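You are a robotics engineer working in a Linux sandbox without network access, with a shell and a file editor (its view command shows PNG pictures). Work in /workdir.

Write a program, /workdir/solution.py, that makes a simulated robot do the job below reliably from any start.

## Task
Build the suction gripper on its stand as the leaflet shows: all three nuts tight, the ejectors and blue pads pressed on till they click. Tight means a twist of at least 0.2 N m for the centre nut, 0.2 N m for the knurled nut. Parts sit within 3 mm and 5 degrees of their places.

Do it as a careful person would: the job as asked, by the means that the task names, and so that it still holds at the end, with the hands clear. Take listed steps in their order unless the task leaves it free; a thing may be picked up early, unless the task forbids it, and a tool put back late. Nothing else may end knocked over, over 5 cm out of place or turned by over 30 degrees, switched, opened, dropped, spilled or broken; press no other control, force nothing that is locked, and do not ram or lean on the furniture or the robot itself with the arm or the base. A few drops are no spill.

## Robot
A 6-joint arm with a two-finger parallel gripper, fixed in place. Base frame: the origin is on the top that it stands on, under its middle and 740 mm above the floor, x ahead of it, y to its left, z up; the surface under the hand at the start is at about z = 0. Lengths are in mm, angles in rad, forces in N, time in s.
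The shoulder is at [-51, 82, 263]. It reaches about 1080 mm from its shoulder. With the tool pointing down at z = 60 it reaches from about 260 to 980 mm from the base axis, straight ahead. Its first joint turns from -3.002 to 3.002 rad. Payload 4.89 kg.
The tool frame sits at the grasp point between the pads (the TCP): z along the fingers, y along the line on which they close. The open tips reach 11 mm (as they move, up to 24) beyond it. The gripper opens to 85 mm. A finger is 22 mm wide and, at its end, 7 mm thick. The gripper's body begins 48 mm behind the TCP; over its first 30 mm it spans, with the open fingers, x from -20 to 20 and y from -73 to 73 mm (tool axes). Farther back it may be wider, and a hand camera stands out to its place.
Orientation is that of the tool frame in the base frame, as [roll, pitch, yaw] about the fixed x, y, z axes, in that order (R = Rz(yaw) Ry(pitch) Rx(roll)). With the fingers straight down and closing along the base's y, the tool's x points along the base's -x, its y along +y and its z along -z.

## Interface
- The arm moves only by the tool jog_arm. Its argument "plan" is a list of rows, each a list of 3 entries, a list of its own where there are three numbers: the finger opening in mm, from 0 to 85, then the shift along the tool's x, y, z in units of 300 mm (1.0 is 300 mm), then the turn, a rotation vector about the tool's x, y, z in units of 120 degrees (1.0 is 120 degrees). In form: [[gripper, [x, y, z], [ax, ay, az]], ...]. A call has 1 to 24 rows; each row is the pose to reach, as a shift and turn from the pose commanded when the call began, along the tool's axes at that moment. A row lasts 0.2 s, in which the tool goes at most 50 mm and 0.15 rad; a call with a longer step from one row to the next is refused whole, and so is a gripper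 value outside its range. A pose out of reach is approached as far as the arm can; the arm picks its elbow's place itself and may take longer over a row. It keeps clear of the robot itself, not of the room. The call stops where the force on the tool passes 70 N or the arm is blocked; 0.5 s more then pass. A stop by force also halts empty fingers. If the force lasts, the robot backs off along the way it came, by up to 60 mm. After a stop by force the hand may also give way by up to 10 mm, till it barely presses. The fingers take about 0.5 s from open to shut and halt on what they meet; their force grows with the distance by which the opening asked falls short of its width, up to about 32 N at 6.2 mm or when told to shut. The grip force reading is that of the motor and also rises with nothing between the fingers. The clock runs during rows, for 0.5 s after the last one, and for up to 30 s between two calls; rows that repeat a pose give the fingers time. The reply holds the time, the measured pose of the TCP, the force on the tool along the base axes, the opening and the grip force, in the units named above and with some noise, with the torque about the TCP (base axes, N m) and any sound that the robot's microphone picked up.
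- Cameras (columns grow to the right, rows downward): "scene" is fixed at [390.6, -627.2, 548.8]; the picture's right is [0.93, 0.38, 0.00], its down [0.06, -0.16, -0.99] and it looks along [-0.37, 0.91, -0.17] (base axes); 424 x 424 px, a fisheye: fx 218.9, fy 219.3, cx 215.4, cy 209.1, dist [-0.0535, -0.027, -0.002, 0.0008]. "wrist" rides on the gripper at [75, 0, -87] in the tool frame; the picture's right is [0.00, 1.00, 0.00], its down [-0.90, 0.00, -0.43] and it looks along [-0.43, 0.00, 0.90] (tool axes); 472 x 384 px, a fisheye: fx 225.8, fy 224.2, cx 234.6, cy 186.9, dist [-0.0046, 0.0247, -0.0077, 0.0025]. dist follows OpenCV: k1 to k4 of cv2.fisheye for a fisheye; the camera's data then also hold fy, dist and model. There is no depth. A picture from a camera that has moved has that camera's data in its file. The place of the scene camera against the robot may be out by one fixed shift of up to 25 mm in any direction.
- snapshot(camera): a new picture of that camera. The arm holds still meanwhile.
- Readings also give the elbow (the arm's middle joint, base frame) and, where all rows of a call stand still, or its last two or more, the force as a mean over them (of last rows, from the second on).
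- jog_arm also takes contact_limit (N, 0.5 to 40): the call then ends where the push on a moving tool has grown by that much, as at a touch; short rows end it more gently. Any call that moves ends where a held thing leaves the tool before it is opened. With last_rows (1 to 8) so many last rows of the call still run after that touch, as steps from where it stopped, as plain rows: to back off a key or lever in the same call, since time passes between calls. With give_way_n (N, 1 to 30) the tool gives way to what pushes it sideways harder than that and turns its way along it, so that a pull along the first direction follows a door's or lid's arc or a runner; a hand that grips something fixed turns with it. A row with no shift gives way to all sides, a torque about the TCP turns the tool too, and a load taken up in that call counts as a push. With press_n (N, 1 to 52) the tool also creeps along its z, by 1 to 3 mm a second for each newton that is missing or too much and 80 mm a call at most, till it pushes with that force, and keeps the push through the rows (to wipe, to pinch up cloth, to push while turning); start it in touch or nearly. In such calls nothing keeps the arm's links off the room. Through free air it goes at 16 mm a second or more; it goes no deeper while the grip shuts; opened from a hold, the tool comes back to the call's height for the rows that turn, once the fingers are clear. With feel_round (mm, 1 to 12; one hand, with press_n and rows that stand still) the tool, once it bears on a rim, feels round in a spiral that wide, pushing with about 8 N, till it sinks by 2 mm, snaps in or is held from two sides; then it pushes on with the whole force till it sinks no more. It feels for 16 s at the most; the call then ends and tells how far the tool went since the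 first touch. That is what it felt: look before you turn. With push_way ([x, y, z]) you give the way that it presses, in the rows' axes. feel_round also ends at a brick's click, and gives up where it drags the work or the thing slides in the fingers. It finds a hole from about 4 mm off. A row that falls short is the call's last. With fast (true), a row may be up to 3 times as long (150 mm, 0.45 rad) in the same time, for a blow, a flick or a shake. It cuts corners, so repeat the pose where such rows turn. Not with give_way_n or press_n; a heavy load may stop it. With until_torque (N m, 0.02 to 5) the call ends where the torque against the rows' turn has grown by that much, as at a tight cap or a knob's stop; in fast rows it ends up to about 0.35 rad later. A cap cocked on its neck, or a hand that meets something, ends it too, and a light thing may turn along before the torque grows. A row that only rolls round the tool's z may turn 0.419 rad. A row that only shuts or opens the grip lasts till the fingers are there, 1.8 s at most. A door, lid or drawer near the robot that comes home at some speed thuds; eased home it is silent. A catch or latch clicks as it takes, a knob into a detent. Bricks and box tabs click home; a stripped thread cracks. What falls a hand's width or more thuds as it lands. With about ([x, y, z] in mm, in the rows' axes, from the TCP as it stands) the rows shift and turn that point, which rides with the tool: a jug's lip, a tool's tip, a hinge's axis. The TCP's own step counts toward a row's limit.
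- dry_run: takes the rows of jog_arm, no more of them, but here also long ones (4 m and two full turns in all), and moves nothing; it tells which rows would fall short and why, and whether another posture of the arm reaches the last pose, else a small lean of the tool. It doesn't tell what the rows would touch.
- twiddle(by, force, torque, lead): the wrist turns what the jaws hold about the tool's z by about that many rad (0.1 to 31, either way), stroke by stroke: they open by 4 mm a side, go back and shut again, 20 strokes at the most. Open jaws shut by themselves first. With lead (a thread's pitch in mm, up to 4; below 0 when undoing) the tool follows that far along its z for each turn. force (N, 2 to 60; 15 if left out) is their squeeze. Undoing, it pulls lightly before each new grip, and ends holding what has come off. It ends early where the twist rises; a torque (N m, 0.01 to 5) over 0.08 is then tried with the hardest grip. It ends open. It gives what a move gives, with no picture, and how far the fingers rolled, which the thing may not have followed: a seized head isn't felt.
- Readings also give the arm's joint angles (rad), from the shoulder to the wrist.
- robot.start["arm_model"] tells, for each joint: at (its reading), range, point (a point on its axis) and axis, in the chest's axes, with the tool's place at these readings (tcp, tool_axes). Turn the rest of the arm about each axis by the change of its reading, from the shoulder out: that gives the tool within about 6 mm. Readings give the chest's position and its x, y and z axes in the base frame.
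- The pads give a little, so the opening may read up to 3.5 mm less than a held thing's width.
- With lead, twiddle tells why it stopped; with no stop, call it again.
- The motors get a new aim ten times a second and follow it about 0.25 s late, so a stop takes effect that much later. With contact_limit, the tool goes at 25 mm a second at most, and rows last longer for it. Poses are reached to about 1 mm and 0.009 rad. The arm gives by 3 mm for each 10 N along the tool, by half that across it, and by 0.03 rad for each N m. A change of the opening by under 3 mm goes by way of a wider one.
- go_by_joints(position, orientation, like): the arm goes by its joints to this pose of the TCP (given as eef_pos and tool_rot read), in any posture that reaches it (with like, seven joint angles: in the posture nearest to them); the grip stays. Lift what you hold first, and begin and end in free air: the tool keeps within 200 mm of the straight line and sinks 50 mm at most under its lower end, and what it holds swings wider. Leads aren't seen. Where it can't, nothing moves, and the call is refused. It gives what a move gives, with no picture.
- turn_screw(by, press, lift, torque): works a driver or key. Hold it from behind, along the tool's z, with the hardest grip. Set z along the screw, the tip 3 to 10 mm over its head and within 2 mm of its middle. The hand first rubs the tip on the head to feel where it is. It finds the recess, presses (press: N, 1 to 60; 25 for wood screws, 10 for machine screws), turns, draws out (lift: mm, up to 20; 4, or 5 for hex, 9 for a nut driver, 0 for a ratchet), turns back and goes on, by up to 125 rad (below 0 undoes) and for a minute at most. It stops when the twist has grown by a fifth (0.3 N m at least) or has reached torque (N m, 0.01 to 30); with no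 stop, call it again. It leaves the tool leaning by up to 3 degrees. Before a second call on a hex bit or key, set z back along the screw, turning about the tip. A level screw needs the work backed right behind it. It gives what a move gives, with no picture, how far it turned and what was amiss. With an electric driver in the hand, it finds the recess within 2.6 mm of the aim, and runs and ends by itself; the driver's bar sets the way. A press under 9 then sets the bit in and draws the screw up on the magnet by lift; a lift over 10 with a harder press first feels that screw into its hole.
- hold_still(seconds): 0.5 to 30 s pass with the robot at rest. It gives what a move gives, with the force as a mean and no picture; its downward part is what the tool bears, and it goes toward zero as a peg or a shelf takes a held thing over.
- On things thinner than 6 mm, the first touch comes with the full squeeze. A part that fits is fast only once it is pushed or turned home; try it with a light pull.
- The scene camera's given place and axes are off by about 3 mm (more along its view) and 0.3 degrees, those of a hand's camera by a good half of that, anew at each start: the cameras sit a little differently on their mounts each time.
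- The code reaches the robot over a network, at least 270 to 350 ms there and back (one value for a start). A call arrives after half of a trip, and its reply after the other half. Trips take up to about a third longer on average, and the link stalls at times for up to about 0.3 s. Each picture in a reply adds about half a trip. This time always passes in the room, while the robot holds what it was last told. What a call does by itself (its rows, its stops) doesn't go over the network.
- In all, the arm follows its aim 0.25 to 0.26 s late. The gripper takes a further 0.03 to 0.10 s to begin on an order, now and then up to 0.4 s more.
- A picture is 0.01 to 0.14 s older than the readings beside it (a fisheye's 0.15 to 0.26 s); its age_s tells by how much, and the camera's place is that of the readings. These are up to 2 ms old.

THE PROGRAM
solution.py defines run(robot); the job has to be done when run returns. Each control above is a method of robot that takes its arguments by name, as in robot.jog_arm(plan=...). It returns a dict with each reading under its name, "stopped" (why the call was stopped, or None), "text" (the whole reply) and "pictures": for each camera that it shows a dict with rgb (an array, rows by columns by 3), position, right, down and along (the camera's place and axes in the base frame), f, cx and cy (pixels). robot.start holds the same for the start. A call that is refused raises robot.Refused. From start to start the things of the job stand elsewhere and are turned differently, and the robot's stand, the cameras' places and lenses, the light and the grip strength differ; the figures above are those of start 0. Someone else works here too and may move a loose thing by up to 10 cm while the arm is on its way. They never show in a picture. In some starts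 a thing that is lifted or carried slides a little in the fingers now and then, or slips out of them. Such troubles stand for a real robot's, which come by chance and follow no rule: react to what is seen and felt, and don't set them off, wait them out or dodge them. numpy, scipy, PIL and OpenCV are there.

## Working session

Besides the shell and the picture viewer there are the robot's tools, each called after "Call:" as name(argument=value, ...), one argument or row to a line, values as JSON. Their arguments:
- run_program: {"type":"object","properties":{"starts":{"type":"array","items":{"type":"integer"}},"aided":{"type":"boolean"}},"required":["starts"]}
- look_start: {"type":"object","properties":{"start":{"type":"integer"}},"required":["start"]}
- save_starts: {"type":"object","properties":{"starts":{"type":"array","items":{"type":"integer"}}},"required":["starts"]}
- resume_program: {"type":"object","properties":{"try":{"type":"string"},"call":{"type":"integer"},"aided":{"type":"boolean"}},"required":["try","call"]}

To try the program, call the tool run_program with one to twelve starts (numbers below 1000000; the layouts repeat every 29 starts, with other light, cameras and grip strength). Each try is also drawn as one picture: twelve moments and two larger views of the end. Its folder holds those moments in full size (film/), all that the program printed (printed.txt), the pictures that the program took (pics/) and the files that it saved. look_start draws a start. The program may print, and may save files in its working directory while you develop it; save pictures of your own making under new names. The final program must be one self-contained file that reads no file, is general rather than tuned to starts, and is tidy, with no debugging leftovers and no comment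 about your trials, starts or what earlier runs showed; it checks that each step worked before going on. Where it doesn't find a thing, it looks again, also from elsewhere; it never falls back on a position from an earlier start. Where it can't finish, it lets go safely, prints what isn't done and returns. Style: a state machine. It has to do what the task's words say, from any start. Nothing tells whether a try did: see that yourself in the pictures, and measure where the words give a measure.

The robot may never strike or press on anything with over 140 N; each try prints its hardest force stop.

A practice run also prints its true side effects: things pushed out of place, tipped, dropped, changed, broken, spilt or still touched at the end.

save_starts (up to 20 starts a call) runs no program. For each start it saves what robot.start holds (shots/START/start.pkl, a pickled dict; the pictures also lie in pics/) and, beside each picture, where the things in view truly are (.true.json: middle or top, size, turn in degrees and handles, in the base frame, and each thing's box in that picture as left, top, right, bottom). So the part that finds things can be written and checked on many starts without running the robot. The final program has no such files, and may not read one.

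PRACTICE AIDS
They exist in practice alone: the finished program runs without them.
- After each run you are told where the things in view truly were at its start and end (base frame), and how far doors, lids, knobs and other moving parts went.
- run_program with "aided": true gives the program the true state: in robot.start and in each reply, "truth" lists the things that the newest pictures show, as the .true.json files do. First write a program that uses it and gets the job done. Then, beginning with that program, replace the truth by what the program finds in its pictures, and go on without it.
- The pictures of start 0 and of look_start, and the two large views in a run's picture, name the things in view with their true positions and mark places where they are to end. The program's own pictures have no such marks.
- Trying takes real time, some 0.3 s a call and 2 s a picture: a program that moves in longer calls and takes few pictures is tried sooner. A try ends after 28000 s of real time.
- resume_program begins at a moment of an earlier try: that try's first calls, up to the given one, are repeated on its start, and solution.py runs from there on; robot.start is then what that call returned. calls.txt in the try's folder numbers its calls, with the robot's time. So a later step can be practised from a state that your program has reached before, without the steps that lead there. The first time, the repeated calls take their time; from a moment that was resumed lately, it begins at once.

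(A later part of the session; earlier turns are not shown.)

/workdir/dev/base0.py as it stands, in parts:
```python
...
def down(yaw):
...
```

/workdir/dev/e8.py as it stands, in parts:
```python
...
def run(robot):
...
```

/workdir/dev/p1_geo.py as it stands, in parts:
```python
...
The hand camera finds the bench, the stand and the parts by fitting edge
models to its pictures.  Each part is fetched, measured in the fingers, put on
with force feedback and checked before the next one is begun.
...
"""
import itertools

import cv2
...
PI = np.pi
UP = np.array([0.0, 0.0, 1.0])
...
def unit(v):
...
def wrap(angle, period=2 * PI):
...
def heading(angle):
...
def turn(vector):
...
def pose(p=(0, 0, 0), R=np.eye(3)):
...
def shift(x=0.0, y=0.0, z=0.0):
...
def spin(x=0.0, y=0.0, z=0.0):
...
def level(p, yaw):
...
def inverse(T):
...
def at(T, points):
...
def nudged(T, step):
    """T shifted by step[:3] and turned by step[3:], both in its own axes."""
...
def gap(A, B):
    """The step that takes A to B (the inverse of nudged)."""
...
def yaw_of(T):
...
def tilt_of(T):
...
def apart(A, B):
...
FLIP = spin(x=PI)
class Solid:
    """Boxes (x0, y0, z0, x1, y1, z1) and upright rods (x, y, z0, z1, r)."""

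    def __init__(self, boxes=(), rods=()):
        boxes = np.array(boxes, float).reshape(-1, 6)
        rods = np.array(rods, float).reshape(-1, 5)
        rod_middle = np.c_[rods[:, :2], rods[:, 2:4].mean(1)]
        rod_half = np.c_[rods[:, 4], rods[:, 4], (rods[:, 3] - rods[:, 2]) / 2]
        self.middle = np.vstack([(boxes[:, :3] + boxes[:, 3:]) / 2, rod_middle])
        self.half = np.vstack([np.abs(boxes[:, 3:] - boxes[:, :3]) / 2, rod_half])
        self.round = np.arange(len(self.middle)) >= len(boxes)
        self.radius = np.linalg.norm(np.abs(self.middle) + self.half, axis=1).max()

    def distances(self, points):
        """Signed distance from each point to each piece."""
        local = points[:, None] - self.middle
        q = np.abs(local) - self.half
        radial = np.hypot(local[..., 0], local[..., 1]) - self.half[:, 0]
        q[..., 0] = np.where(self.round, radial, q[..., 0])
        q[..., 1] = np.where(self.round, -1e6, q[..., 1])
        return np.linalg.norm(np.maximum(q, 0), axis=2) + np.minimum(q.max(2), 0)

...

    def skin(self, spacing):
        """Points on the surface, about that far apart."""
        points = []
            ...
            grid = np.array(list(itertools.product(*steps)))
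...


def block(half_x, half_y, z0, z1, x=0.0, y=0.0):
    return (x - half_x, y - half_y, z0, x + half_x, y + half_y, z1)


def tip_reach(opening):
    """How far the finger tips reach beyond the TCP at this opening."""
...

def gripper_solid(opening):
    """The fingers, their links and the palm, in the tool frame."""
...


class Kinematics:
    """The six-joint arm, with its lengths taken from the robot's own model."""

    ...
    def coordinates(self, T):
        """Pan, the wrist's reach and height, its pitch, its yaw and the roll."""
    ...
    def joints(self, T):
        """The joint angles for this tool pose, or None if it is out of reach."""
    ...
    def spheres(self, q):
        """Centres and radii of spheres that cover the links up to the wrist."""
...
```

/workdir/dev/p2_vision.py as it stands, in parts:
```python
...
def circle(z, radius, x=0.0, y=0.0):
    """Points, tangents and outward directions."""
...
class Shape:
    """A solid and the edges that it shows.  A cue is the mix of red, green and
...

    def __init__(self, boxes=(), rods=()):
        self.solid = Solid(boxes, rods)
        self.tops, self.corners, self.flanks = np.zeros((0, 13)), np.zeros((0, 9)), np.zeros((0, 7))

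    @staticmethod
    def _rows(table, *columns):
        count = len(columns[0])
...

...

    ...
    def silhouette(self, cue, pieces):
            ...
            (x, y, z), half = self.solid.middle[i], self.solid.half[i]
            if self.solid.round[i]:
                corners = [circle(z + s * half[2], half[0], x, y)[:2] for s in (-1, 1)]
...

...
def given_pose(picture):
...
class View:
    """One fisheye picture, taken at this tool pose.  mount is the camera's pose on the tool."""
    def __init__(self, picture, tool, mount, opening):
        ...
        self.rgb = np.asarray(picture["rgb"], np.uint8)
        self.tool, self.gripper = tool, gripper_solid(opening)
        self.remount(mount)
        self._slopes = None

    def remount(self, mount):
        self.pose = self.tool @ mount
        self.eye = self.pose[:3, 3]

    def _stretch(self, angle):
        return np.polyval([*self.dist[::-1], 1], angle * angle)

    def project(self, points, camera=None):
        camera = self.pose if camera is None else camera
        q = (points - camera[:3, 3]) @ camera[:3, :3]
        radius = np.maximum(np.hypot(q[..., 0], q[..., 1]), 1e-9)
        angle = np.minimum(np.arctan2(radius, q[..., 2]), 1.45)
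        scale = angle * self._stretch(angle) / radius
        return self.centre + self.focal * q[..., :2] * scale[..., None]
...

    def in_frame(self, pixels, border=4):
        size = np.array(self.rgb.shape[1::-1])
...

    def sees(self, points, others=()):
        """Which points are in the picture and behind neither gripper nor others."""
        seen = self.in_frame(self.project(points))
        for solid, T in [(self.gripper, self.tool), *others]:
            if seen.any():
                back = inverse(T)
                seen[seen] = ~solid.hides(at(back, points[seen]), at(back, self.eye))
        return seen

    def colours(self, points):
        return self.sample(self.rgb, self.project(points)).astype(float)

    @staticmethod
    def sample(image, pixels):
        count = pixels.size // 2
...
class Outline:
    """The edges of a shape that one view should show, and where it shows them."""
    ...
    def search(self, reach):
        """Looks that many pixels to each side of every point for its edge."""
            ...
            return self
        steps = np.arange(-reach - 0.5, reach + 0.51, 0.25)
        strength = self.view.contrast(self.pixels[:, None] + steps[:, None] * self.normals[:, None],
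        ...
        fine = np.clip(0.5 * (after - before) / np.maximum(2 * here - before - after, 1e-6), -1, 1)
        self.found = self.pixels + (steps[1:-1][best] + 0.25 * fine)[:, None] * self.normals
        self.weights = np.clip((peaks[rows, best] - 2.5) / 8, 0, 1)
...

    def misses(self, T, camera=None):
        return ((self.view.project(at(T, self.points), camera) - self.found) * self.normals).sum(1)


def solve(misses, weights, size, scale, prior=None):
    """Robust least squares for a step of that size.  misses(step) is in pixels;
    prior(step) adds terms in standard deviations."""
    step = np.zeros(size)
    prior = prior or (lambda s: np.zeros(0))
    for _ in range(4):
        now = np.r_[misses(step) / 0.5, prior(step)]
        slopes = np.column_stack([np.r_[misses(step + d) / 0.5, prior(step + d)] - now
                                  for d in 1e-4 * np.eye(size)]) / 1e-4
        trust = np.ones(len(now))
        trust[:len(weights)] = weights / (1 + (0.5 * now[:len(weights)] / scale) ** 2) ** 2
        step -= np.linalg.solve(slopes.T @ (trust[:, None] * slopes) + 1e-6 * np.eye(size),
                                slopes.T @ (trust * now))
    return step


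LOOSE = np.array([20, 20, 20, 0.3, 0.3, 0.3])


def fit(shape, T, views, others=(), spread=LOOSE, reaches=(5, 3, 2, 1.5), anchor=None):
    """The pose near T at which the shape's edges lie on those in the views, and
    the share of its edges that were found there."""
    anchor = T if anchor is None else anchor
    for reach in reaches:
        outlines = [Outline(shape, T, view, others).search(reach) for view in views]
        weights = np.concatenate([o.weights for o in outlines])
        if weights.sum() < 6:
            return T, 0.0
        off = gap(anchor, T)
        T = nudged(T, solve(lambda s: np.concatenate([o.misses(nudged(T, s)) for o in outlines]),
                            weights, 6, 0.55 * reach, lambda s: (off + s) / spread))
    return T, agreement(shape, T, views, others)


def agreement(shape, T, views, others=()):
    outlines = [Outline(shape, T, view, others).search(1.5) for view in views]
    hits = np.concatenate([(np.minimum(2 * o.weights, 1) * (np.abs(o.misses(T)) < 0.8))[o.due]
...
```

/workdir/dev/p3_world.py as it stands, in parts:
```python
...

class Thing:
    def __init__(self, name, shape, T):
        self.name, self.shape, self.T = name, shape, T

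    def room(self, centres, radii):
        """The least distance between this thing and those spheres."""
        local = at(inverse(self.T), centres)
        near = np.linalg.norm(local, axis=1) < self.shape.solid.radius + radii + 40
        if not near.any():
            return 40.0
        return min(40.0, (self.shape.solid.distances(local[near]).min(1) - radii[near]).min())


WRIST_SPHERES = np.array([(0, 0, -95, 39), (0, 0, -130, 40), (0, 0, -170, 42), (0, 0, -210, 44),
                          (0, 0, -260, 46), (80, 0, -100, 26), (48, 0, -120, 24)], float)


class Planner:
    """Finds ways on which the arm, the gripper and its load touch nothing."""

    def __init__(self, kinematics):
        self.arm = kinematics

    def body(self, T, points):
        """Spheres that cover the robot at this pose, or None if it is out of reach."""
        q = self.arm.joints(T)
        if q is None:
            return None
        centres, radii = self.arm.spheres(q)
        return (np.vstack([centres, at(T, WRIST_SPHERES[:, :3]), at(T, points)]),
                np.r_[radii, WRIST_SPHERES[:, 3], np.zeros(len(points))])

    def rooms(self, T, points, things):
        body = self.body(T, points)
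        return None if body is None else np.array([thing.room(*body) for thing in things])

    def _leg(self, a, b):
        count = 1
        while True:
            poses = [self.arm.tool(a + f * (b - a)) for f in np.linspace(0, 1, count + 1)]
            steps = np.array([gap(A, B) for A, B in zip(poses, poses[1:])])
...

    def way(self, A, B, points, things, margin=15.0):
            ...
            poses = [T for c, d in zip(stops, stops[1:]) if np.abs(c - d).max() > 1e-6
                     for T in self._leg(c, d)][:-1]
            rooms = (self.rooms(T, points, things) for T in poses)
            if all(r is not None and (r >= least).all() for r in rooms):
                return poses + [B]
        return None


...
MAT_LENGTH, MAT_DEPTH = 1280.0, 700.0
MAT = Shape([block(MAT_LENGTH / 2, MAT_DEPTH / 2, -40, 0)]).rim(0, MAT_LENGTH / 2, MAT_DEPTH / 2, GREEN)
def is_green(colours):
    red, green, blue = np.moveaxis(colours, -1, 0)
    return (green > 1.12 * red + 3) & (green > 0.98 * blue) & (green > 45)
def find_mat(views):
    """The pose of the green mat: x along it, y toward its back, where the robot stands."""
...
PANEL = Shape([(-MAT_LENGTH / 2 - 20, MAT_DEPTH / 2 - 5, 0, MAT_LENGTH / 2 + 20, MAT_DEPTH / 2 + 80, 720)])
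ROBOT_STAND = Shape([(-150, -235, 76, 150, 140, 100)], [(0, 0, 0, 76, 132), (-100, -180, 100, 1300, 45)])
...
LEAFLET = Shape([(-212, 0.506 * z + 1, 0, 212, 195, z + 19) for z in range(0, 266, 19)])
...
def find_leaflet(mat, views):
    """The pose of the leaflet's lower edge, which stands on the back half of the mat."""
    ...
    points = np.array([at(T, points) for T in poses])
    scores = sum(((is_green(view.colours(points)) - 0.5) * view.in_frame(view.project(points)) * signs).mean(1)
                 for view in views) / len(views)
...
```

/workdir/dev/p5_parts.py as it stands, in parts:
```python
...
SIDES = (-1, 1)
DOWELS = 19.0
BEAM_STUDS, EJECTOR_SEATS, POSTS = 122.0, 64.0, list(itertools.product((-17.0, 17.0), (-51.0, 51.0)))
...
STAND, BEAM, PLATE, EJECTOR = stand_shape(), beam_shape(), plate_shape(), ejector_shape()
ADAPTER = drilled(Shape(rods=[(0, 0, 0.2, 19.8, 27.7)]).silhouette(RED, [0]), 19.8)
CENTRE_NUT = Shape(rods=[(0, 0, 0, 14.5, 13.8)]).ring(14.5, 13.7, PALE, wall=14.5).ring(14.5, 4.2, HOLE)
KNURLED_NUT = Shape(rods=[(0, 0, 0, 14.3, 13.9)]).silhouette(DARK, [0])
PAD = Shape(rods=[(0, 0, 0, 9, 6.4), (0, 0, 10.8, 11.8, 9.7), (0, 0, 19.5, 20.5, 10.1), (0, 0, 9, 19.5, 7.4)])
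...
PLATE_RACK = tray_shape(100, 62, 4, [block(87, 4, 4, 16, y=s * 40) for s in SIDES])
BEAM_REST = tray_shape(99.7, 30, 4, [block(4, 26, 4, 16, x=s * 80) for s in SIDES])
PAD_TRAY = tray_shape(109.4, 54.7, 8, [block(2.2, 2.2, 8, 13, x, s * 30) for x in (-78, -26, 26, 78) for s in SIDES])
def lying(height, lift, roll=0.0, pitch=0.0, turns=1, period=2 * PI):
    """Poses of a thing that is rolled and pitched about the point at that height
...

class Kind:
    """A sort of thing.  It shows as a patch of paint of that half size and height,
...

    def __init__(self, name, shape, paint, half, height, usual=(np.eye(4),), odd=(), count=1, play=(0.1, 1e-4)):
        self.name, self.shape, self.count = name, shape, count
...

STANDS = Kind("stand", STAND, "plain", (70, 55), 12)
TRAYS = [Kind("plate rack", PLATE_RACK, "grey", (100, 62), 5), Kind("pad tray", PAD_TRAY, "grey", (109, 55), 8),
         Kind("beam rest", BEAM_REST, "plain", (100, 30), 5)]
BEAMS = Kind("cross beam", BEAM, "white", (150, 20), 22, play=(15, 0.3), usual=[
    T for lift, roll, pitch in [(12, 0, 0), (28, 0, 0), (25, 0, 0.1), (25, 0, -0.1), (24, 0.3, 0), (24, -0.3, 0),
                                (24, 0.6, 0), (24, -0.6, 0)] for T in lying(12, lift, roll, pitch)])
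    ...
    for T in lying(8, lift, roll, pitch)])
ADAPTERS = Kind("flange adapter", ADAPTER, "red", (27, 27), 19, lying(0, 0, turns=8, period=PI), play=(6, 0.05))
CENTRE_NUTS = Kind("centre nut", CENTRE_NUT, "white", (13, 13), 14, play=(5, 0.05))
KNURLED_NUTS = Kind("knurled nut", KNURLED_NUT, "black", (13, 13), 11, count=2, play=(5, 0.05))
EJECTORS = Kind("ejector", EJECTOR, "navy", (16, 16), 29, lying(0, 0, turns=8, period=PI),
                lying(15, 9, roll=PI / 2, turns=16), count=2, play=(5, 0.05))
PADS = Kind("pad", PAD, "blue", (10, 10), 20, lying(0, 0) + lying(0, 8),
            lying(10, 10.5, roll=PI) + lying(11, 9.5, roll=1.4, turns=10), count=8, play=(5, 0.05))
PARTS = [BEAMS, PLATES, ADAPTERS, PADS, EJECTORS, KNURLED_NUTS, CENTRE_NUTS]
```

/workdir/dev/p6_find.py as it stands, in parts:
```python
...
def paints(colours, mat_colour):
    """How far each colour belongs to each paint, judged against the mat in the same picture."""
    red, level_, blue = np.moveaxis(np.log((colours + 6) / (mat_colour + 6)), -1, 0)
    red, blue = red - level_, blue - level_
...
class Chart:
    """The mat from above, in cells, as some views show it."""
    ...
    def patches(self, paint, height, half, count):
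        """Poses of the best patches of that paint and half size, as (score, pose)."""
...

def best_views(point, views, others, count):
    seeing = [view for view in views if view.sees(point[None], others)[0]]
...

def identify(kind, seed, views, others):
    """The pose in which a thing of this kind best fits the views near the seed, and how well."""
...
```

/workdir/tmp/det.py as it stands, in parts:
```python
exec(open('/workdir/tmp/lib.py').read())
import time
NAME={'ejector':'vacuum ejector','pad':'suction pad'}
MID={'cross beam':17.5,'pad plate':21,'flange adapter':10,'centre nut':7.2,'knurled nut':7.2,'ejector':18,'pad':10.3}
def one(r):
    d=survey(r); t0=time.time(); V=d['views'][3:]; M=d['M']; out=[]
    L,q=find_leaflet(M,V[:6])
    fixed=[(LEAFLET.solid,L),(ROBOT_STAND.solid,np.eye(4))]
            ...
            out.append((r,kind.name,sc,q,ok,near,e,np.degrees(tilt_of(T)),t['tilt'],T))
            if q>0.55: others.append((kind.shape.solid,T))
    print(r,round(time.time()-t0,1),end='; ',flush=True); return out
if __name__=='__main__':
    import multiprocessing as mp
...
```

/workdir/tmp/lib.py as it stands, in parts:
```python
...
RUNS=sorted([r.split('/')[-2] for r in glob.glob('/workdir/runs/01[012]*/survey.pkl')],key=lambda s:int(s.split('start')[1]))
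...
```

```bash
cd /workdir && tail -n +2 /tmp/bash_jobs.1000/1ac74bce4171/stdout | cut -c1-220; cat /tmp/bash_jobs.1000/1ac74bce4171/stderr | tail -5; export OMP_NUM_THREADS=1 OPENBLAS_NUM_THREADS=1; python3 - <<'E'
import cProfile,pstats
__name__='x'
exec(open('/workdir/tmp/det.py').read())
cProfile.run("one('011_start9')",'/tmp/prof'); pstats.Stats('/tmp/prof').sort_stats('cumtime').print_stats(22)
E
```

```text
cross beam 33 seed [0.68 0.76 0.89] q [0.48 0.54 0.74] sd [1.69 1.9  1.99] mean [-0.63 -0.04 -1.1 ] | false q [0.67 0.72 0.91 0.95] seed [0.86 0.86 0.86 0.87]
    MISS 011_start2 0.77 0.47 [-14.12 -16.76  -0.16] 5 4
    MISS 011_start12 0.84 0.64 [13.1  12.96 -3.83] 6 0
    MISS 012_start21 0.84 0.44 [-14.51 -13.9  -11.84] 11 6
    MISS 012_start22 0.71 0.43 [  5.14  18.36 -13.79] 7 4
    MISS 012_start23 0.74 0.45 [-14.66  13.28  -0.93] 6 4
    MISS 012_start26 0.7 0.29 [-5.28 17.17 16.22] 8 7
    MISS 012_start27 0.75 0.41 [  7.25  -6.76 -18.21] 11 6
    MISS 011_start32 0.8 0.45 [19.17 -3.99 -1.32] 6 8
pad plate 54 seed [0.73 0.75 0.83] q [0.44 0.56 0.75] sd [1.59 1.4  2.12] mean [-1.12 -0.18 -0.53] | false q [0.39 0.54 0.55 0.61] seed [0.68 0.69 0.77 0.78]
    MISS 011_start9 0.78 0.61 [ 0.73 -0.75 -6.52] 7 6
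    MISS 012_start24 0.77 0.55 [-0.14 -0.95 -6.4 ] 1 0
flange adapter 24 seed [0.72 0.78 0.9 ] q [0.5  0.51 0.72] sd [1.71 1.29 1.95] mean [-0.69  0.01 -1.33] | false q [0.47 0.51 0.77 0.85] seed [0.84 0.87 0.88 0.91]
    MISS 011_start1 0.91 0.51 [-0.88 -2.56 -5.5 ] 1 0
    MISS 011_start4 0.87 0.47 [ 1.62 -0.82  0.19] 16 0
    MISS 011_start9 0.88 0.77 [ 0.6  -1.15 -6.53] 2 0
    MISS 012_start24 0.84 0.85 [-1.86  1.22 -6.28] 2 0
pad 241 seed [0.1  0.13 0.89] q [0.   0.49 0.77] sd [1.69 1.59 2.27] mean [ 0.48  0.57 -0.8 ] | false q [0.85 0.86 0.93 0.94] seed [0.94 0.95 0.96 0.97]
    MISS 011_start2 0.89 0.51 [ 3.02  4.36 10.72] 7 0
    MISS 011_start2 0.82 0.5 [-2.13  3.5   7.1 ] 6 0
    MISS 011_start2 0.81 0.67 [-0.67  1.99 -3.13] 15 0
    MISS 011_start4 0.87 0.48 [2.73 3.96 2.96] 12 0
    MISS 011_start4 0.87 0.44 [4.38 3.55 3.17] 4 0
    MISS 011_start5 0.91 0.85 [-1.23  2.93 -0.27] 13 0
    MISS 011_start8 0.93 0.47 [-2.21  1.21 -0.06] 19 0
    MISS 011_start8 0.91 0.75 [-0.51  0.1  -0.01] 18 0
    MISS 011_start9 0.94 0.74 [ 0.23  0.76 -6.45] 10 0
    MISS 011_start9 0.93 0.74 [-0.23  0.28 -6.9 ] 10 0
    MISS 010_start11 0.94 0.93 [ 2.84  2.46 -5.52] 12 0
    MISS 010_start11 0.91 0.82 [ 1.35 -0.53 -0.18] 13 0
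    MISS 011_start14 0.92 0.81 [ 0.58  2.04 -1.88] 16 0
    MISS 011_start15 0.92 0.63 [ 2.64 -0.16 -5.72] 6 0
    MISS 011_start15 0.75 0.61 [-1.13  1.1  -6.18] 9 0
    MISS 012_start20 0.93 0.59 [1.38 0.38 7.39] 14 0
    MISS 012_start21 0.97 0.86 [ 2.11  3.14 -5.24] 9 0
    MISS 012_start21 0.91 0.76 [ 0.09  3.05 -1.64] 18 0
    MISS 012_start24 0.9 0.55 [-1.15 -1.36 -7.11] 15 0
    MISS 012_start24 0.87 0.57 [ 0.34  0.45 -1.77] 14 0
    MISS 012_start24 0.8 0.77 [-2.8   2.61 -6.18] 9 0
    MISS 012_start25 0.95 0.58 [-1.77  0.44  3.16] 42 0
    MISS 012_start25 0.8 0.67 [1.12 0.48 0.02] 13 0
    MISS 012_start26 0.84 0.4 [ 2.2  -1.05  0.91] 14 0
    MISS 010_start28 0.96 0.67 [-2.52 -0.11 -3.66] 20 0
    MISS 010_start28 0.92 0.63 [-1.85  2.43 -5.31] 8 0
    MISS 010_start28 0.62 0.68 [  1.15   1.92 -11.23] 1 180
    MISS 011_start32 0.21 0.75 [-1.08  2.62  1.19] 15 0
ejector 51 seed [0.14 0.16 0.22] q [0.48 0.49 0.74] sd [1.74 1.46 2.05] mean [ 0.91  0.56 -1.38] | false q [0.59 0.75 0.78 0.92] seed [0.21 0.21 0.22 0.22]
    MISS 011_start2 0.2 0.92 [4.49 5.33 3.02] 0 0
    MISS 011_start15 0.22 0.27 [ -6.39 -21.69  -5.03] 1 0
knurled nut 43 seed [0.4  0.69 0.78] q [0.42 0.51 0.7 ] sd [1.62 1.4  2.45] mean [-1.01 -0.3  -0.19] | false q [0.75 0.79 0.82 0.9 ] seed [0.81 0.83 0.86 0.92]
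    MISS 010_start0 0.71 0.56 [-0.72  1.15 -1.44] 19 0
    MISS 011_start2 0.77 0.61 [-2.71 -1.61  5.28] 6 0
    MISS 011_start9 0.81 0.9 [ 0.99 -1.96 -6.88] 12 0
    MISS 011_start14 0.92 0.75 [-0.24 -1.69 -0.67] 12 0
    MISS 011_start14 0.83 0.7 [ 0.26 -1.86 -1.22] 16 0
    MISS 012_start19 0.86 0.71 [-2.83  0.85  1.96] 13 0
    MISS 012_start26 0.58 0.45 [ 3.35 -2.04  1.39] 22 0
    MISS 011_start32 0.81 0.79 [-0.56  0.56  0.4 ] 16 0
centre nut 24 seed [0.65 0.73 0.86] q [0.44 0.49 0.6 ] sd [1.54 1.56 2.22] mean [-1.33 -0.03 -1.19] | false q [0.5  0.74 0.76 0.91] seed [0.78 0.78 0.84 0.87]
    MISS 011_start2 0.87 0.49 [-2.51 -1.82 -8.62] 5 0
    MISS 011_start9 0.84 0.76 [ 0.73 -0.36 -7.23] 1 0
    MISS 012_start24 0.63 0.47 [-2.18 -1.4  -6.87] 6 0
stand [0.3  0.41 0.43 0.59] [-356.7  -107.49   -1.03] [ 11.92 -85.37   1.54]
plate rack [0.39 0.41 0.49 0.8 ] [-331.95  -87.14   -1.51] [-310.19  -70.4     1.38]
pad tray [0.35 0.38 0.42 0.56] [-333.77  -92.7    -1.23] [326.17 -74.44   0.96]
beam rest [0.41 0.42 0.49 0.69] [-330.43 -277.53   -1.03] [  6.33 -39.47   0.24]

real	15m56.085s
user	27m2.279s
sys	0m24.545s
011_start9 79.6; Mon Dec 21 20:42:30 2026    /tmp/prof

         7580858 function calls in 79.685 seconds

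   Ordered by: cumulative time
   List reduced from 243 to 22 due to restriction <22>

   ncalls  tottime  percall  cumtime  percall filename:lineno(function)
        1    0.000    0.000   79.684   79.684 {built-in method builtins.exec}
        1    0.002    0.002   79.684   79.684 <string>:1(<module>)
        1    0.018    0.018   79.682   79.682 <string>:5(one)
      339    0.097    0.000   65.684    0.194 <string>:498(fit)
       43    0.016    0.000   65.632    1.526 <string>:933(identify)
     3984    0.574    0.000   37.774    0.009 <string>:447(__init__)
     4468    0.869    0.000   27.099    0.006 <string>:414(sees)
    22185    1.038    0.000   22.813    0.001 <string>:129(hides)
      945    0.959    0.001   20.109    0.021 <string>:479(solve)
    30153    8.631    0.000   17.499    0.001 <string>:115(_crossings)
    26460    0.421    0.000   16.976    0.001 <string>:508(<lambda>)
    99463    8.149    0.000   14.602    0.000 <string>:390(project)
   445878   12.812    0.000   12.812    0.000 {method 'reduce' of 'numpy.ufunc' objects}
    82899    0.752    0.000   12.556    0.000 <string>:475(misses)
      328    0.049    0.000   11.224    0.034 <string>:513(agreement)
     3984    0.113    0.000    8.464    0.002 <string>:361(edges)
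       11    0.146    0.013    7.913    0.719 <string>:906(patches)
     3958    0.222    0.000    7.216    0.002 {built-in method builtins.sum}
    22185    3.714    0.000    7.158    0.000 <string>:106(distances)
     3984    1.489    0.000    6.842    0.002 <string>:458(search)
    99463    1.526    0.000    6.454    0.000 <string>:387(_stretch)
        1    0.194    0.194    5.241    5.241 <string>:649(find_leaflet)
```

```bash
cd /workdir && python3 - <<'E'
s=open('dev/p1_geo.py').read()
a=s.index('    def distances(self'); b=s.index('    def skin(self')
s=s[:a]+'''    def _offsets(self, points):
        return np.float32(points).T[:, None] - np.float32(self.middle).T[..., None]

    def distances(self, points):
        """Signed distances, a row for each piece and a column for each point."""
        local, half = self._offsets(points), np.float32(self.half).T[..., None]
        x, y, z = np.abs(local) - half
        x[self.rods:] = np.hypot(*local[:2, self.rods:]) - half[0, self.rods:]
        y[self.rods:] = -1e6
        outside = np.maximum(x, 0) ** 2 + np.maximum(y, 0) ** 2 + np.maximum(z, 0) ** 2
        return np.sqrt(outside) + np.minimum(np.maximum(np.maximum(x, y), z), 0)

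    def _crossings(self, points, eye, grow):
        """Where the line from each point (0) to the eye (1) enters and leaves each piece."""
        start, half = self._offsets(points), np.float32(self.half).T[..., None] + grow
        way = np.float32(eye - points + 1e-5).T[:, None]
        middle, span = -start / way, half / np.abs(way)
        first, last = (middle - span).max(0), (middle + span).min(0)
        start, way, radius = start[:2, self.rods:], way[:2], half[0, self.rods:]
        square, along = (way * way).sum(0), (way * start).sum(0)
        root = np.sqrt(np.maximum(along * along - square * ((start * start).sum(0) - radius * radius), 0))
        first[self.rods:] = np.maximum(first[self.rods:], (-along - root) / square)
        last[self.rods:] = np.minimum(last[self.rods:], (-along + root) / square)
        return first, last

    def hides(self, points, eye, margin=1.2):
        """Which points lie behind a piece as seen from the eye."""
        grow = np.where(self.distances(points) < margin + 0.3, np.float32(-0.45), np.float32(margin))
        first, last = self._crossings(points, eye, grow)
        return ((first < last) & (last > 0) & (first < 1)).any(0)

    def covers(self, points, eye):
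        """Which points lie within the silhouette as seen from the eye."""
        first, last = self._crossings(points, eye, np.float32(0))
        return (first < last).any(0)

'''+s[b:]
s=s.replace("        self.round = np.arange(len(self.middle)) >= len(boxes)\n","        self.rods = len(boxes)\n")
a=s.index('    def skin(self'); b=s.index('def block(')
s=s[:a]+'''    def skins(self, spacing):
        """For each piece, points on its surface about that far apart."""
        for i, (middle, half) in enumerate(zip(self.middle, self.half)):
            steps = [np.linspace(-1, 1, int(np.ceil(2 * h / spacing)) + 1) for h in half]
            grid = np.stack(np.meshgrid(*steps), -1).reshape(-1, 3)
            grid = grid[np.abs(grid).max(1) > 0.999]
            if i >= self.rods:
                grid[:, :2] = unit(grid[:, :2]) * np.abs(grid[:, :2]).max(1, keepdims=True)
            yield middle + grid * half

    def skin(self, spacing):
        return np.vstack(list(self.skins(spacing)))


'''+s[b:]
s=s.replace('''    """Boxes (x0, y0, z0, x1, y1, z1) and upright rods (x, y, z0, z1, r)."""''','''    """Boxes (x0, y0, z0, x1, y1, z1) and, from piece number rods on, upright rods (x, y, z0, z1, r)."""''')
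open('dev/p1_geo.py','w').write(s)

s=open('dev/p3_world.py').read()
s=s.replace("distances(local[near]).min(1)","distances(local[near]).min(0)")
open('dev/p3_world.py','w').write(s)

s=open('dev/p2_vision.py').read()
s=s.replace("if self.solid.round[i]:","if i >= self.solid.rods:")
s=s.replace('''        self.tool, self.gripper = tool, gripper_solid(opening)
        self.remount(mount)
        self._slopes = None
''','''        self.tool, self.opening = tool, opening
        self.remount(mount)
        self._slopes = None
''')
s=s.replace('''        self.eye = self.pose[:3, 3]

    def _stretch(self, angle):
        return np.polyval([*self.dist[::-1], 1], angle * angle)
''','''        self.eye = self.pose[:3, 3]
        self.clear = np.zeros(self.rgb.shape[:2], np.uint8)
        cv2.circle(self.clear, tuple(int(c) for c in self.centre), self.rgb.shape[1] // 2 - 2, 1, -1)
        for skin in gripper_solid(self.opening).skins(20):
            cv2.fillConvexPoly(self.clear, cv2.convexHull(np.int32(self.project(at(self.tool, skin)) + 0.5)), 0)
        self.clear = cv2.erode(self.clear, np.ones((7, 7)), borderValue=0).astype(bool)

    def _stretch(self, angle):
        square, k = angle * angle, self.dist
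        return 1 + square * (k[0] + square * (k[1] + square * (k[2] + square * k[3])))
''')
a=s.index('    def in_frame(self'); b=s.index('    def colours(self')
s=s[:a]+'''    def sees(self, points, others=()):
        """Which points are in the picture and behind neither the gripper nor others."""
        pixels = np.clip(np.int32(self.project(points) + 0.5), 0, np.array(self.clear.shape[::-1]) - 1)
        seen = self.clear[pixels[..., 1], pixels[..., 0]]
        for solid, T in others:
            back = inverse(T)
            local, eye = at(back, points[seen]), at(back, self.eye)
            near = np.linalg.norm(np.cross(unit(local - eye), eye), axis=1) < solid.radius + 2
            if near.any():
                near[near] = solid.hides(local[near], eye)
                seen[seen] = ~near
        return seen

'''+s[b:]
a=s.index('    def misses(self')
s=s[:a]+'''    def misses(self, T, camera=None):
        return ((self.view.project(at(T, self.points), camera) - self.found) * self.normals).sum(-1)

    def slopes(self, T):
        """How the misses change with each of the six steps of T."""
        moved = np.array([at(T @ step, self.points) for step in SMALL_STEPS])
        return ((self.view.project(moved) - self.pixels) * self.normals).sum(-1).T / SMALL


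SMALL = 1e-5
SMALL_STEPS = [nudged(np.eye(4), step) for step in SMALL * np.eye(6)]
LOOSE = np.array([20, 20, 20, 0.3, 0.3, 0.3])


def solve(misses, slopes, weights, scale, off, spread):
    """The step that best cancels the misses (pixels), discounting those beyond scale,
    for unknowns that stand at off and are expected within spread of zero."""
    stiffness = (0.5 / np.asarray(spread, float)) ** 2
    step = np.zeros(len(off))
    for _ in range(5):
        trust = weights / (1 + ((misses + slopes @ step) / scale) ** 2) ** 2
        step = -np.linalg.solve(slopes.T @ (trust[:, None] * slopes) + np.diag(stiffness),
                                slopes.T @ (trust * misses) + stiffness * off)
    return step


def fit(shape, T, views, others=(), spread=LOOSE, reaches=(5, 3, 2, 1.5), anchor=None):
    """The pose near T at which the shape's edges lie on those in the views, and
    the share of its edges that were found there."""
    anchor = T if anchor is None else anchor
    for reach in reaches:
        outlines = [Outline(shape, T, view, others).search(reach) for view in views]
        weights = np.concatenate([o.weights for o in outlines])
        if weights.sum() < 6:
            return T, 0.0
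        T = nudged(T, solve(np.concatenate([o.misses(T) for o in outlines]), np.vstack([o.slopes(T) for o in outlines]),
                            weights, 0.55 * reach, gap(anchor, T), spread))
    hits = np.concatenate([(np.minimum(2 * o.weights, 1) * (np.abs(o.misses(T)) < 0.8))[o.due] for o in outlines])
    return T, hits.sum() / max(len(hits), 25)


def calibrate(shape, T, views, mount):
    """The camera's pose on the tool and the pose of a level shape, from views of it."""
    first_mount, first_T = mount, T
    spread = np.array([5, 5, 6, 0.006, 0.006, 0.006, 20, 20, 0.1, 1e-4, 1e-4, 0.2])
    for reach in (8, 6, 4, 3, 2, 1.5, 1.5):
        outlines = [Outline(shape, T, view).search(reach) for view in views]
        misses = np.concatenate([o.misses(T) for o in outlines])
        by_mount = [np.concatenate([o.misses(T, o.view.pose @ step) for o in outlines]) for step in SMALL_STEPS]
        slopes = np.hstack([(np.array(by_mount) - misses).T / SMALL, np.vstack([o.slopes(T) for o in outlines])])
        weights = np.concatenate([o.weights for o in outlines])
        step = solve(misses, slopes, weights, 0.55 * reach, np.r_[gap(first_mount, mount), gap(first_T, T)], spread)
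        mount, T = nudged(mount, step[:6]), nudged(T, step[6:])
        for view in views:
            view.remount(mount)
    return mount, T, np.average(np.abs(misses) < 0.8, weights=weights)
'''
s=s.replace("steps = np.arange(-reach - 0.5, reach + 0.51, 0.25)","pitch = 0.25 if reach < 2.5 else 0.5\n        steps = np.arange(-reach - 0.5, reach + 0.51, pitch)").replace("(steps[1:-1][best] + 0.25 * fine)","(steps[1:-1][best] + pitch * fine)")
open('dev/p2_vision.py','w').write(s)
s=open('dev/p3_world.py').read()
s=s.replace("view.in_frame(view.project(points))","view.sees(points)")
open('dev/p3_world.py','w').write(s)

s=open('dev/p6_find.py').read()
a=s.index('def identify(')
s=s[:a]+'''def neighbours(T, kind, things):
    return [(t.shape.solid, t.T) for t in things if apart(t.T, T) < t.shape.solid.radius + kind.shape.solid.radius + 70]


def floor_under(point, things):
    """The height of the fixtures' plates or the mat under this point."""
    plates = [(t.shape.solid.half[0], at(inverse(t.T), point)) for t in things if t.kind in TRAYS + [STANDS]]
    return max([0.0] + [2 * half[2] for half, local in plates if (np.abs(local[:2]) < half[:2]).all()])


def identify(kind, seed, views, things, count=3):
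    """The pose in which a thing of this kind best fits the views near the seed, and how well."""
    others = neighbours(seed, kind, things)
    views = best_views(seed[:3, 3] + kind.height * UP, views, [], count)
    if not views:
        return seed, 0.0
    reach = np.clip(0.3 * max(kind.half), 4, 9) * views[0].focal[0] / np.linalg.norm(views[0].eye - seed[:3, 3])
    reaches = (1.3 * reach + 1, 0.7 * reach + 1, 2.5, 1.5)
    seed = shift(z=floor_under(seed[:3, 3], things) if max(kind.half) < 30 else 0) @ seed
    best = (seed, 0.0)
    for guesses, spread, handicap in ((kind.usual, kind.spread, 0.0), (kind.odd, ODD_SPREAD, 0.08)):
        for guess in guesses:
            if best[1] < 0.88:
                T, score = fit(kind.shape, seed @ guess, views, others, spread, reaches)
                best = max(best, (T, score - handicap), key=lambda pair: pair[1])
    if kind is BEAMS:
        slid = [fit(BEAM, best[0] @ shift(x=s * DOWELS), views, others, kind.spread, reaches[1:]) for s in SIDES]
        best = max([best] + slid, key=lambda pair: pair[1])
    return best
'''
open('dev/p6_find.py','w').write(s)
s=open('dev/p5_parts.py').read()
s=s.replace('''STANDS = Kind''','''ODD_SPREAD = np.array([6, 6, 4, 0.1, 0.1, 0.1])
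STANDS = Kind''')
s=s.replace("play=(6, 0.05))","play=(1, 1e-4))").replace("14, play=(5, 0.05))","14, play=(1, 1e-4))").replace("count=2, play=(5, 0.05))","count=2, play=(1, 1e-4))").replace("count=8, play=(5, 0.05))","count=8, play=(1, 1e-4))").replace("lying(0, 0) + lying(0, 8),","lying(0, 0),")
s=s.replace(", play=(1, 1e-4))",")").replace("play=(0.1, 1e-4)","play=(0.3, 1e-4)")
open('dev/p5_parts.py','w').write(s)
s=open('dev/p3_world.py').read()
s=s.replace('''    def __init__(self, name, shape, T):
        self.name, self.shape, self.T = name, shape, T
''','''    def __init__(self, shape, T, kind=None):
        self.shape, self.T, self.kind = shape, T, kind
''')
open('dev/p3_world.py','w').write(s)
s=open('tmp/det.py').read()
a=s.index("    L,q=find_leaflet"); b=s.index("            tr=[t")
s=s[:a]+'''    L=d['L']
    fixed=[(LEAFLET.solid,L),(ROBOT_STAND.solid,np.eye(4))]
    C=Chart(M,V,fixed); things=[]
    S,q=max((identify(STANDS,seed,V,[],1) for sc,seed in C.patches(STANDS.paint,12,STANDS.half,6)),key=lambda p:p[1])
    m,S,qq=calibrate(STAND,S,best_views(S[:3,3]+50*UP,V,[],8),NOM)
    for v in V: v.remount(m)
    out.append((r,'stand',qq,q,None,None,at(inverse(M),S[:3,3]),0,0,S,m)); things.append(Thing(STAND,S,STANDS))
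    for kind in PARTS[:2]+TRAYS+PARTS[2:]:
        for sc,seed in C.patches(kind.paint,kind.height,kind.half,kind.count+(2 if kind in TRAYS else 0)):
            if sc<0.08: continue
            T,q=identify(kind,seed,V,things)
'''+s[b:]
s=s.replace("if q>0.55: others.append((kind.shape.solid,T))","if q>0.55: things.append(Thing(kind.shape,T,kind))")
open('tmp/det.py','w').write(s)
E
export OMP_NUM_THREADS=1 OPENBLAS_NUM_THREADS=1; time python3 tmp/det.py | cut -c1-220
```

```text
011_start5 13.1; 010_start0 14.5; 010_start6 13.4; 011_start1 13.4; 011_start7 12.8; 011_start2 13.2; 011_start8 15.9; 011_start4 14.5; 011_start9 13.7; 011_start14 15.9; 011_start10 13.3; 011_start15 13.8; 012_start16 1
cross beam 28 seed [0.73 0.85 0.92] q [0.86 0.89 0.96] sd [0.76 1.07 0.84] mean [0.15 0.21 0.19] | false q [] seed []
pad plate 55 seed [0.75 0.78 0.84] q [0.75 0.78 0.87] sd [0.75 0.92 1.  ] mean [0.08 0.27 0.65] | false q [0.21] seed [0.82]
flange adapter 28 seed [0.76 0.83 0.93] q [0.84 0.86 0.94] sd [0.85 0.92 0.59] mean [0.07 0.12 0.18] | false q [] seed []
pad 220 seed [0.11 0.87 0.96] q [0.48 0.77 0.95] sd [0.76 0.91 0.41] mean [0.18 0.27 0.39] | false q [0.76 0.78 0.8  0.82] seed [0.93 0.96 0.97 0.98]
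    MISS 011_start14 0.98 0.78 [-2.31  3.3   5.29] 54 0
    MISS 012_start21 0.97 0.8 [-1.62  6.34  3.51] 58 0
    MISS 012_start21 0.93 0.82 [-4.91  5.22  3.96] 65 0
    MISS 012_start26 0.96 0.76 [-2.53  1.28  1.55] 37 0
ejector 51 seed [0.16 0.19 0.23] q [0.79 0.82 0.92] sd [0.89 0.95 0.63] mean [0.21 0.27 0.06] | false q [0.24 0.29 0.3  0.37] seed [0.18 0.18 0.2  0.2 ]
knurled nut 50 seed [0.4  0.67 0.83] q [0.57 0.7  0.78] sd [0.66 0.98 0.48] mean [0.02 0.22 0.08] | false q [0.16 0.25 0.28 0.56] seed [0.54 0.55 0.57 0.73]
centre nut 26 seed [0.65 0.79 0.89] q [0.52 0.59 0.79] sd [0.73 0.92 0.59] mean [-0.18  0.22 -0.01] | false q [0.09 0.25] seed [0.56 0.71]
stand [0.75 0.77 0.77 0.91] [ -10.78 -104.24   -1.79] [ 10.87 -91.25   2.1 ]
plate rack [0.58 0.68 0.75 0.84] [-331.21  -85.35   -2.22] [-309.09  -71.55    0.37]
pad tray [0.64 0.68 0.75 0.83] [304.14 -89.14  -0.94] [325.19 -75.1    2.7 ]
beam rest [0.81 0.81 0.84 0.93] [-317.31 -274.61   -1.13] [323.64 -43.44   0.89]
real	3m54.356s
user	6m35.133s
sys	0m10.230s
```

```bash
cd /workdir && python3 - <<'E'
s=open('dev/p1_geo.py').read()
a=s.index('def gripper_solid'); b=s.index('class Kinematics')
s=s[:a]+'''def gripper_solid(opening, grow=0.0):
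    """The fingers, their links and the palm in the tool frame, grown outward by so much."""
    inner, outer, tip = opening / 2, opening / 2 + grow, tip_reach(opening)
    finger, link = 11 + grow, 20 + grow
    boxes = [(-link, -45, -78, link, 45, -48)]
    for side in (-1, 1):
        boxes += [(-finger, side * inner, tip - 38, finger, side * (outer + 7.5), tip),
                  (-finger, side * inner, tip - 38, finger, side * (outer + 14), tip - 20),
                  (-link, side * (inner - 2), tip - 58, link, side * (outer + 30), tip - 38),
                  (-link, side * 10, -78, link, side * max(outer + 31, 62), tip - 56)]
    return Solid(boxes)


@functools.lru_cache(maxsize=None)
def gripper_points(opening, grow=0.0):
    """Points on the gripper's surface, closer together on the fingers."""
    solid = gripper_solid(opening, grow)
    return np.vstack([fine if i in (1, 5) else coarse
                      for i, (fine, coarse) in enumerate(zip(solid.skins(4.5), solid.skins(9)))])


'''+s[b:]
s=s.replace("import itertools\n","import functools\nimport itertools\n")
open('dev/p1_geo.py','w').write(s)

s=open('dev/p2_vision.py').read()
s=s.replace('''        self.solid = Solid(boxes, rods)
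''','''        self.solid = Solid(boxes, rods)
''')
s=s.replace('''    @staticmethod
    def _rows(''','''    @functools.cached_property
    def skin(self):
        return self.solid.skin(7)

    @staticmethod
    def _rows(''')
s=s.replace('''    def slopes(self, T):
        """How the misses change with each of the six steps of T."""
        moved = np.array([at(T @ step, self.points) for step in SMALL_STEPS])
''','''    def slopes(self, T, pivot):
        """How the misses change with each of the six steps of a pivot that carries T."""
        moved = np.array([at(pivot @ step @ inverse(pivot) @ T, self.points) for step in SMALL_STEPS])
''')
a=s.index('def fit('); b=s.index('def calibrate(')
s=s[:a]+'''def fit(shape, T, views, others=(), spread=LOOSE, reaches=(5, 3, 2, 1.5), pivot=None):
    """The pose near T at which the shape's edges lie on those in the views, and the share
    of its edges found there.  spread is the play in the axes of the pivot, level if not given."""
    pivot = anchor = level(T[:3, 3], yaw_of(T)) if pivot is None else pivot
    carried = inverse(pivot) @ T
    for reach in reaches:
        outlines = [Outline(shape, T, view, others).search(reach) for view in views]
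        weights = np.concatenate([o.weights for o in outlines])
        if weights.sum() < 6:
            return T, 0.0
        misses = np.concatenate([o.misses(T) for o in outlines])
        slopes = np.vstack([o.slopes(T, pivot) for o in outlines])
        pivot = nudged(pivot, solve(misses, slopes, weights, 0.55 * reach, gap(anchor, pivot), spread))
        T = pivot @ carried
    hits = np.concatenate([(np.minimum(2 * o.weights, 1) * (np.abs(o.misses(T)) < 0.8))[o.due] for o in outlines])
    return T, hits.sum() / max(len(hits), 25)


'''+s[b:]
s=s.replace("np.vstack([o.slopes(T) for o in outlines])])","np.vstack([o.slopes(T, T) for o in outlines])])")
open('dev/p2_vision.py','w').write(s)

s=open('dev/p3_world.py').read()
a=s.index('class Thing'); b=s.index('    def _leg(')
s=s[:a]+'''class Thing:
    """A shape in its place, with the latest views that show it there."""

    def __init__(self, shape, T, kind=None, views=()):
        self.shape, self.T, self.kind, self.views = shape, T, kind, list(views)

    def room(self, centres, radii=0.0):
        """The least distance between this thing and those spheres, up to 40."""
        local = (centres - self.T[:3, 3]) @ self.T[:3, :3]
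        radii = np.broadcast_to(radii, len(local))
        near = (local * local).sum(1) < (self.shape.solid.radius + radii + 40) ** 2
        if not near.any():
            return 40.0
        return min(40.0, (self.shape.solid.distances(local[near]).min(0) - radii[near]).min())


def blockers(things):
    return [(thing.shape.solid, thing.T) for thing in things]


WRIST_SPHERES = np.array([(0, 0, -95, 39), (0, 0, -130, 40), (0, 0, -170, 42), (0, 0, -210, 44),
                          (0, 0, -260, 46), (80, 0, -100, 26), (48, 0, -120, 24)], float)


class Planner:
    """Finds ways on which the arm and the points that ride on the tool touch nothing."""

    def __init__(self, kinematics, home):
        self.arm, self.home = kinematics, kinematics.coordinates(home)

    def body(self, T, points):
        """Spheres that cover the robot at this pose, or None if it is out of reach."""
        q = self.arm.joints(T)
        if q is None:
            return None
        centres, radii = self.arm.spheres(q)
        return (np.vstack([centres, at(T, WRIST_SPHERES[:, :3]), at(T, points)]),
                np.r_[radii + 3, WRIST_SPHERES[:, 3] + 3, np.zeros(len(points))])

    def rooms(self, T, points, things):
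        body = self.body(T, points)
        return None if body is None else np.array([thing.room(*body) for thing in things])

    def free(self, T, points, things, least):
        """Whether the pose is in reach, with that much room (one figure, or one for each thing)."""
        body = self.body(T, points)
        return body is not None and all(thing.room(*body) >= room for thing, room
                                        in zip(things, np.broadcast_to(least, len(things))))

'''+s[b:]
s=s.replace('''            rooms = (self.rooms(T, points, things) for T in poses)
            if all(r is not None and (r >= least).all() for r in rooms):
''','''            if all(self.free(T, points, things, least) for T in poses):
''')
open('dev/p3_world.py','w').write(s)

s=open('dev/p5_parts.py').read()
a=s.index('class Kind:')
s=s[:a]+'''@dataclasses.dataclass(eq=False)
class Kind:
    """A sort of thing: how it is found, held and put on."""
    name: str
    shape: Shape
    paint: str                          # it shows as a patch of this paint,
    half: tuple                         # of this half size,
    height: float                       # this high over the mat
    count: int = 1
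    usual: tuple = (np.eye(4),)         # poses that it lies in, about
    odd: tuple = ()                     # the same when it has toppled
    leans: bool = False                 # whether it may lie aslant on other things
    symmetry: int = 2                   # turns in which it is the same; many if it is round
    faces: tuple = ()                   # (turn, width) of each way to close the fingers on it
    waist: float = 0.0                  # height of the middle of those faces
    depths: tuple = ()                  # how far the tips may go past the waist, best first
    offsets: tuple = (0,)               # how far off its middle it may be held
    joint: str = "rests"                # rests, screws or snaps
    entry: float = 0.0                  # height over its seat at which it meets the pins

    @property
    def spread(self):
        return np.array([15, 15, 12, 0.3, 0.3, 0.3] if self.leans else [15, 15, 0.3, 1e-4, 1e-4, 0.3])


def all_round(width):
    return tuple((i * PI / 12, width) for i in range(24))


def slants(height, table):
    return [T for lift, roll, pitch in table for T in lying(height, lift, roll, pitch)]


STANDS = Kind("stand", STAND, "plain", (70, 55), 12)
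TRAYS = [Kind("plate rack", PLATE_RACK, "grey", (100, 62), 5), Kind("pad tray", PAD_TRAY, "grey", (109, 55), 8),
         Kind("beam rest", BEAM_REST, "plain", (100, 30), 5)]
ADAPTERS = Kind("flange adapter", ADAPTER, "red", (27, 27), 19, usual=lying(0, 0, turns=10, period=PI),
                faces=all_round(55.5), waist=10, depths=(6, 2, -3), entry=47)
BEAMS = Kind("cross beam", BEAM, "white", (150, 20), 22, leans=True,
             usual=slants(12, [(12, 0, 0), (28, 0, 0), (25, 0, 0.1), (25, 0, -0.1),
                               (24, 0.3, 0), (24, -0.3, 0), (24, 0.6, 0), (24, -0.6, 0)]),
             faces=((0, 40), (PI, 40)), waist=6, depths=(4, 2.5, 1, -0.5, -2),
             offsets=(0, 10, -10, 20, -20, 32, -32), entry=27)
PLATES = Kind("pad plate", PLATE, "white", (28, 62), 14, count=2, leans=True,
              usual=slants(8, [(8, 0, 0), (22, 0, 0), (18, 0.2, 0), (18, -0.2, 0), (18, 0, 0.3), (18, 0, -0.3)]),
              faces=((PI / 2, 56), (-PI / 2, 56)), waist=4, depths=(2.5, 1, -0.5),
              offsets=(0, 10, -10, 20, -20, 32, -32, 44, -44), entry=23)
NUT = dict(symmetry=12, faces=all_round(27.6), waist=7.2, depths=(5, 3, 1, -1.5), offsets=(0, 4, -4),
           joint="screws", entry=15)
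CENTRE_NUTS = Kind("centre nut", CENTRE_NUT, "white", (13, 13), 14, **NUT)
KNURLED_NUTS = Kind("knurled nut", KNURLED_NUT, "black", (13, 13), 11, count=2, **NUT)
EJECTORS = Kind("ejector", EJECTOR, "navy", (16, 16), 29, count=2, usual=lying(0, 0, turns=8, period=PI),
                odd=lying(24, 9, roll=PI / 2, turns=16) + lying(24, 19, pitch=PI / 2, turns=16),
                faces=((0, 18), (PI, 18), (PI / 2, 37.6), (-PI / 2, 37.6)), waist=13, depths=(7, 4, 1, -3),
                offsets=(0, 5, -5), joint="snaps", entry=8)
PADS = Kind("pad", PAD, "blue", (10, 10), 20, count=8, symmetry=12,
            odd=lying(20.5, 0, roll=PI) + lying(11.3, 9.3, roll=1.28, turns=10) + lying(11.3, 9.7, roll=1.53, turns=10),
            faces=all_round(20), waist=15, depths=(9, 6.5, 4, 1.5), offsets=(0, 4, -4), joint="snaps", entry=9)
FINDING_ORDER = [BEAMS, PLATES, *TRAYS, ADAPTERS, PADS, EJECTORS, KNURLED_NUTS, CENTRE_NUTS]


class Seat:
    """The place of one part, on the stand or on a part in an earlier seat."""

    def __init__(self, kind, base, x, y, z):
        self.kind, self.base, self.offset = kind, base, shift(x, y, z)
        self.part, self.done, self.setbacks = None, False, 0

    @property
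    def goal(self):
        return self.base.T @ self.offset

    @property
    def T(self):
        return self.goal if self.part is None else self.part.T


def leaflet_order(stand):
    beam = Seat(BEAMS, stand, 0, 0, 70)
    plates = [Seat(PLATES, beam, s * BEAM_STUDS, 0, 12) for s in SIDES]
    return [Seat(ADAPTERS, stand, 0, 0, 50), beam, Seat(CENTRE_NUTS, stand, 0, 0, 82), *plates,
            *[Seat(KNURLED_NUTS, beam, s * BEAM_STUDS, 0, 20) for s in SIDES],
            *[Seat(EJECTORS, beam, s * EJECTOR_SEATS, 0, 12) for s in SIDES],
            *[Seat(PADS, plate, x, y, 33) for plate in plates for x, y in POSTS]]
'''
open('dev/p5_parts.py','w').write(s)
s=open('dev/p1_geo.py').read()
s=s.replace("import functools\n","import dataclasses\nimport functools\n")
open('dev/p1_geo.py','w').write(s)

s=open('dev/p6_find.py').read()
a=s.index('def best_views(')
s=s[:a]+'''def best_views(point, views, count):
    seeing = [view for view in views if view.sees(point[None])[0]]
    return sorted(seeing, key=lambda v: np.linalg.norm(v.eye - point) / max(unit(v.eye - point)[2], 0.1))[:count]


def middle_of(kind, T):
    return at(T, kind.waist * UP)


class Bench:
    """What is known of the bench: its furniture, its fixtures and the parts on it."""

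    def __init__(self, mat):
        self.mat = mat
        self.table = Thing(MAT, mat)
        self.furniture = [Thing(PANEL, mat), Thing(ROBOT_STAND, np.eye(4))]
        self.unknown = [Thing(Shape([block(MAT_LENGTH / 2, MAT_DEPTH / 2, -40, 95)]), mat)]
        self.fixtures, self.loose, self.built = [], [], []

    def things(self, without=()):
        """Everything that lies on the mat."""
        return [t for t in self.fixtures + self.built + self.loose if t not in without]

    def obstacles(self, without=()):
        return [self.table] + self.unknown + self.things(without) + self.furniture

    def around(self, T, kind, without=()):
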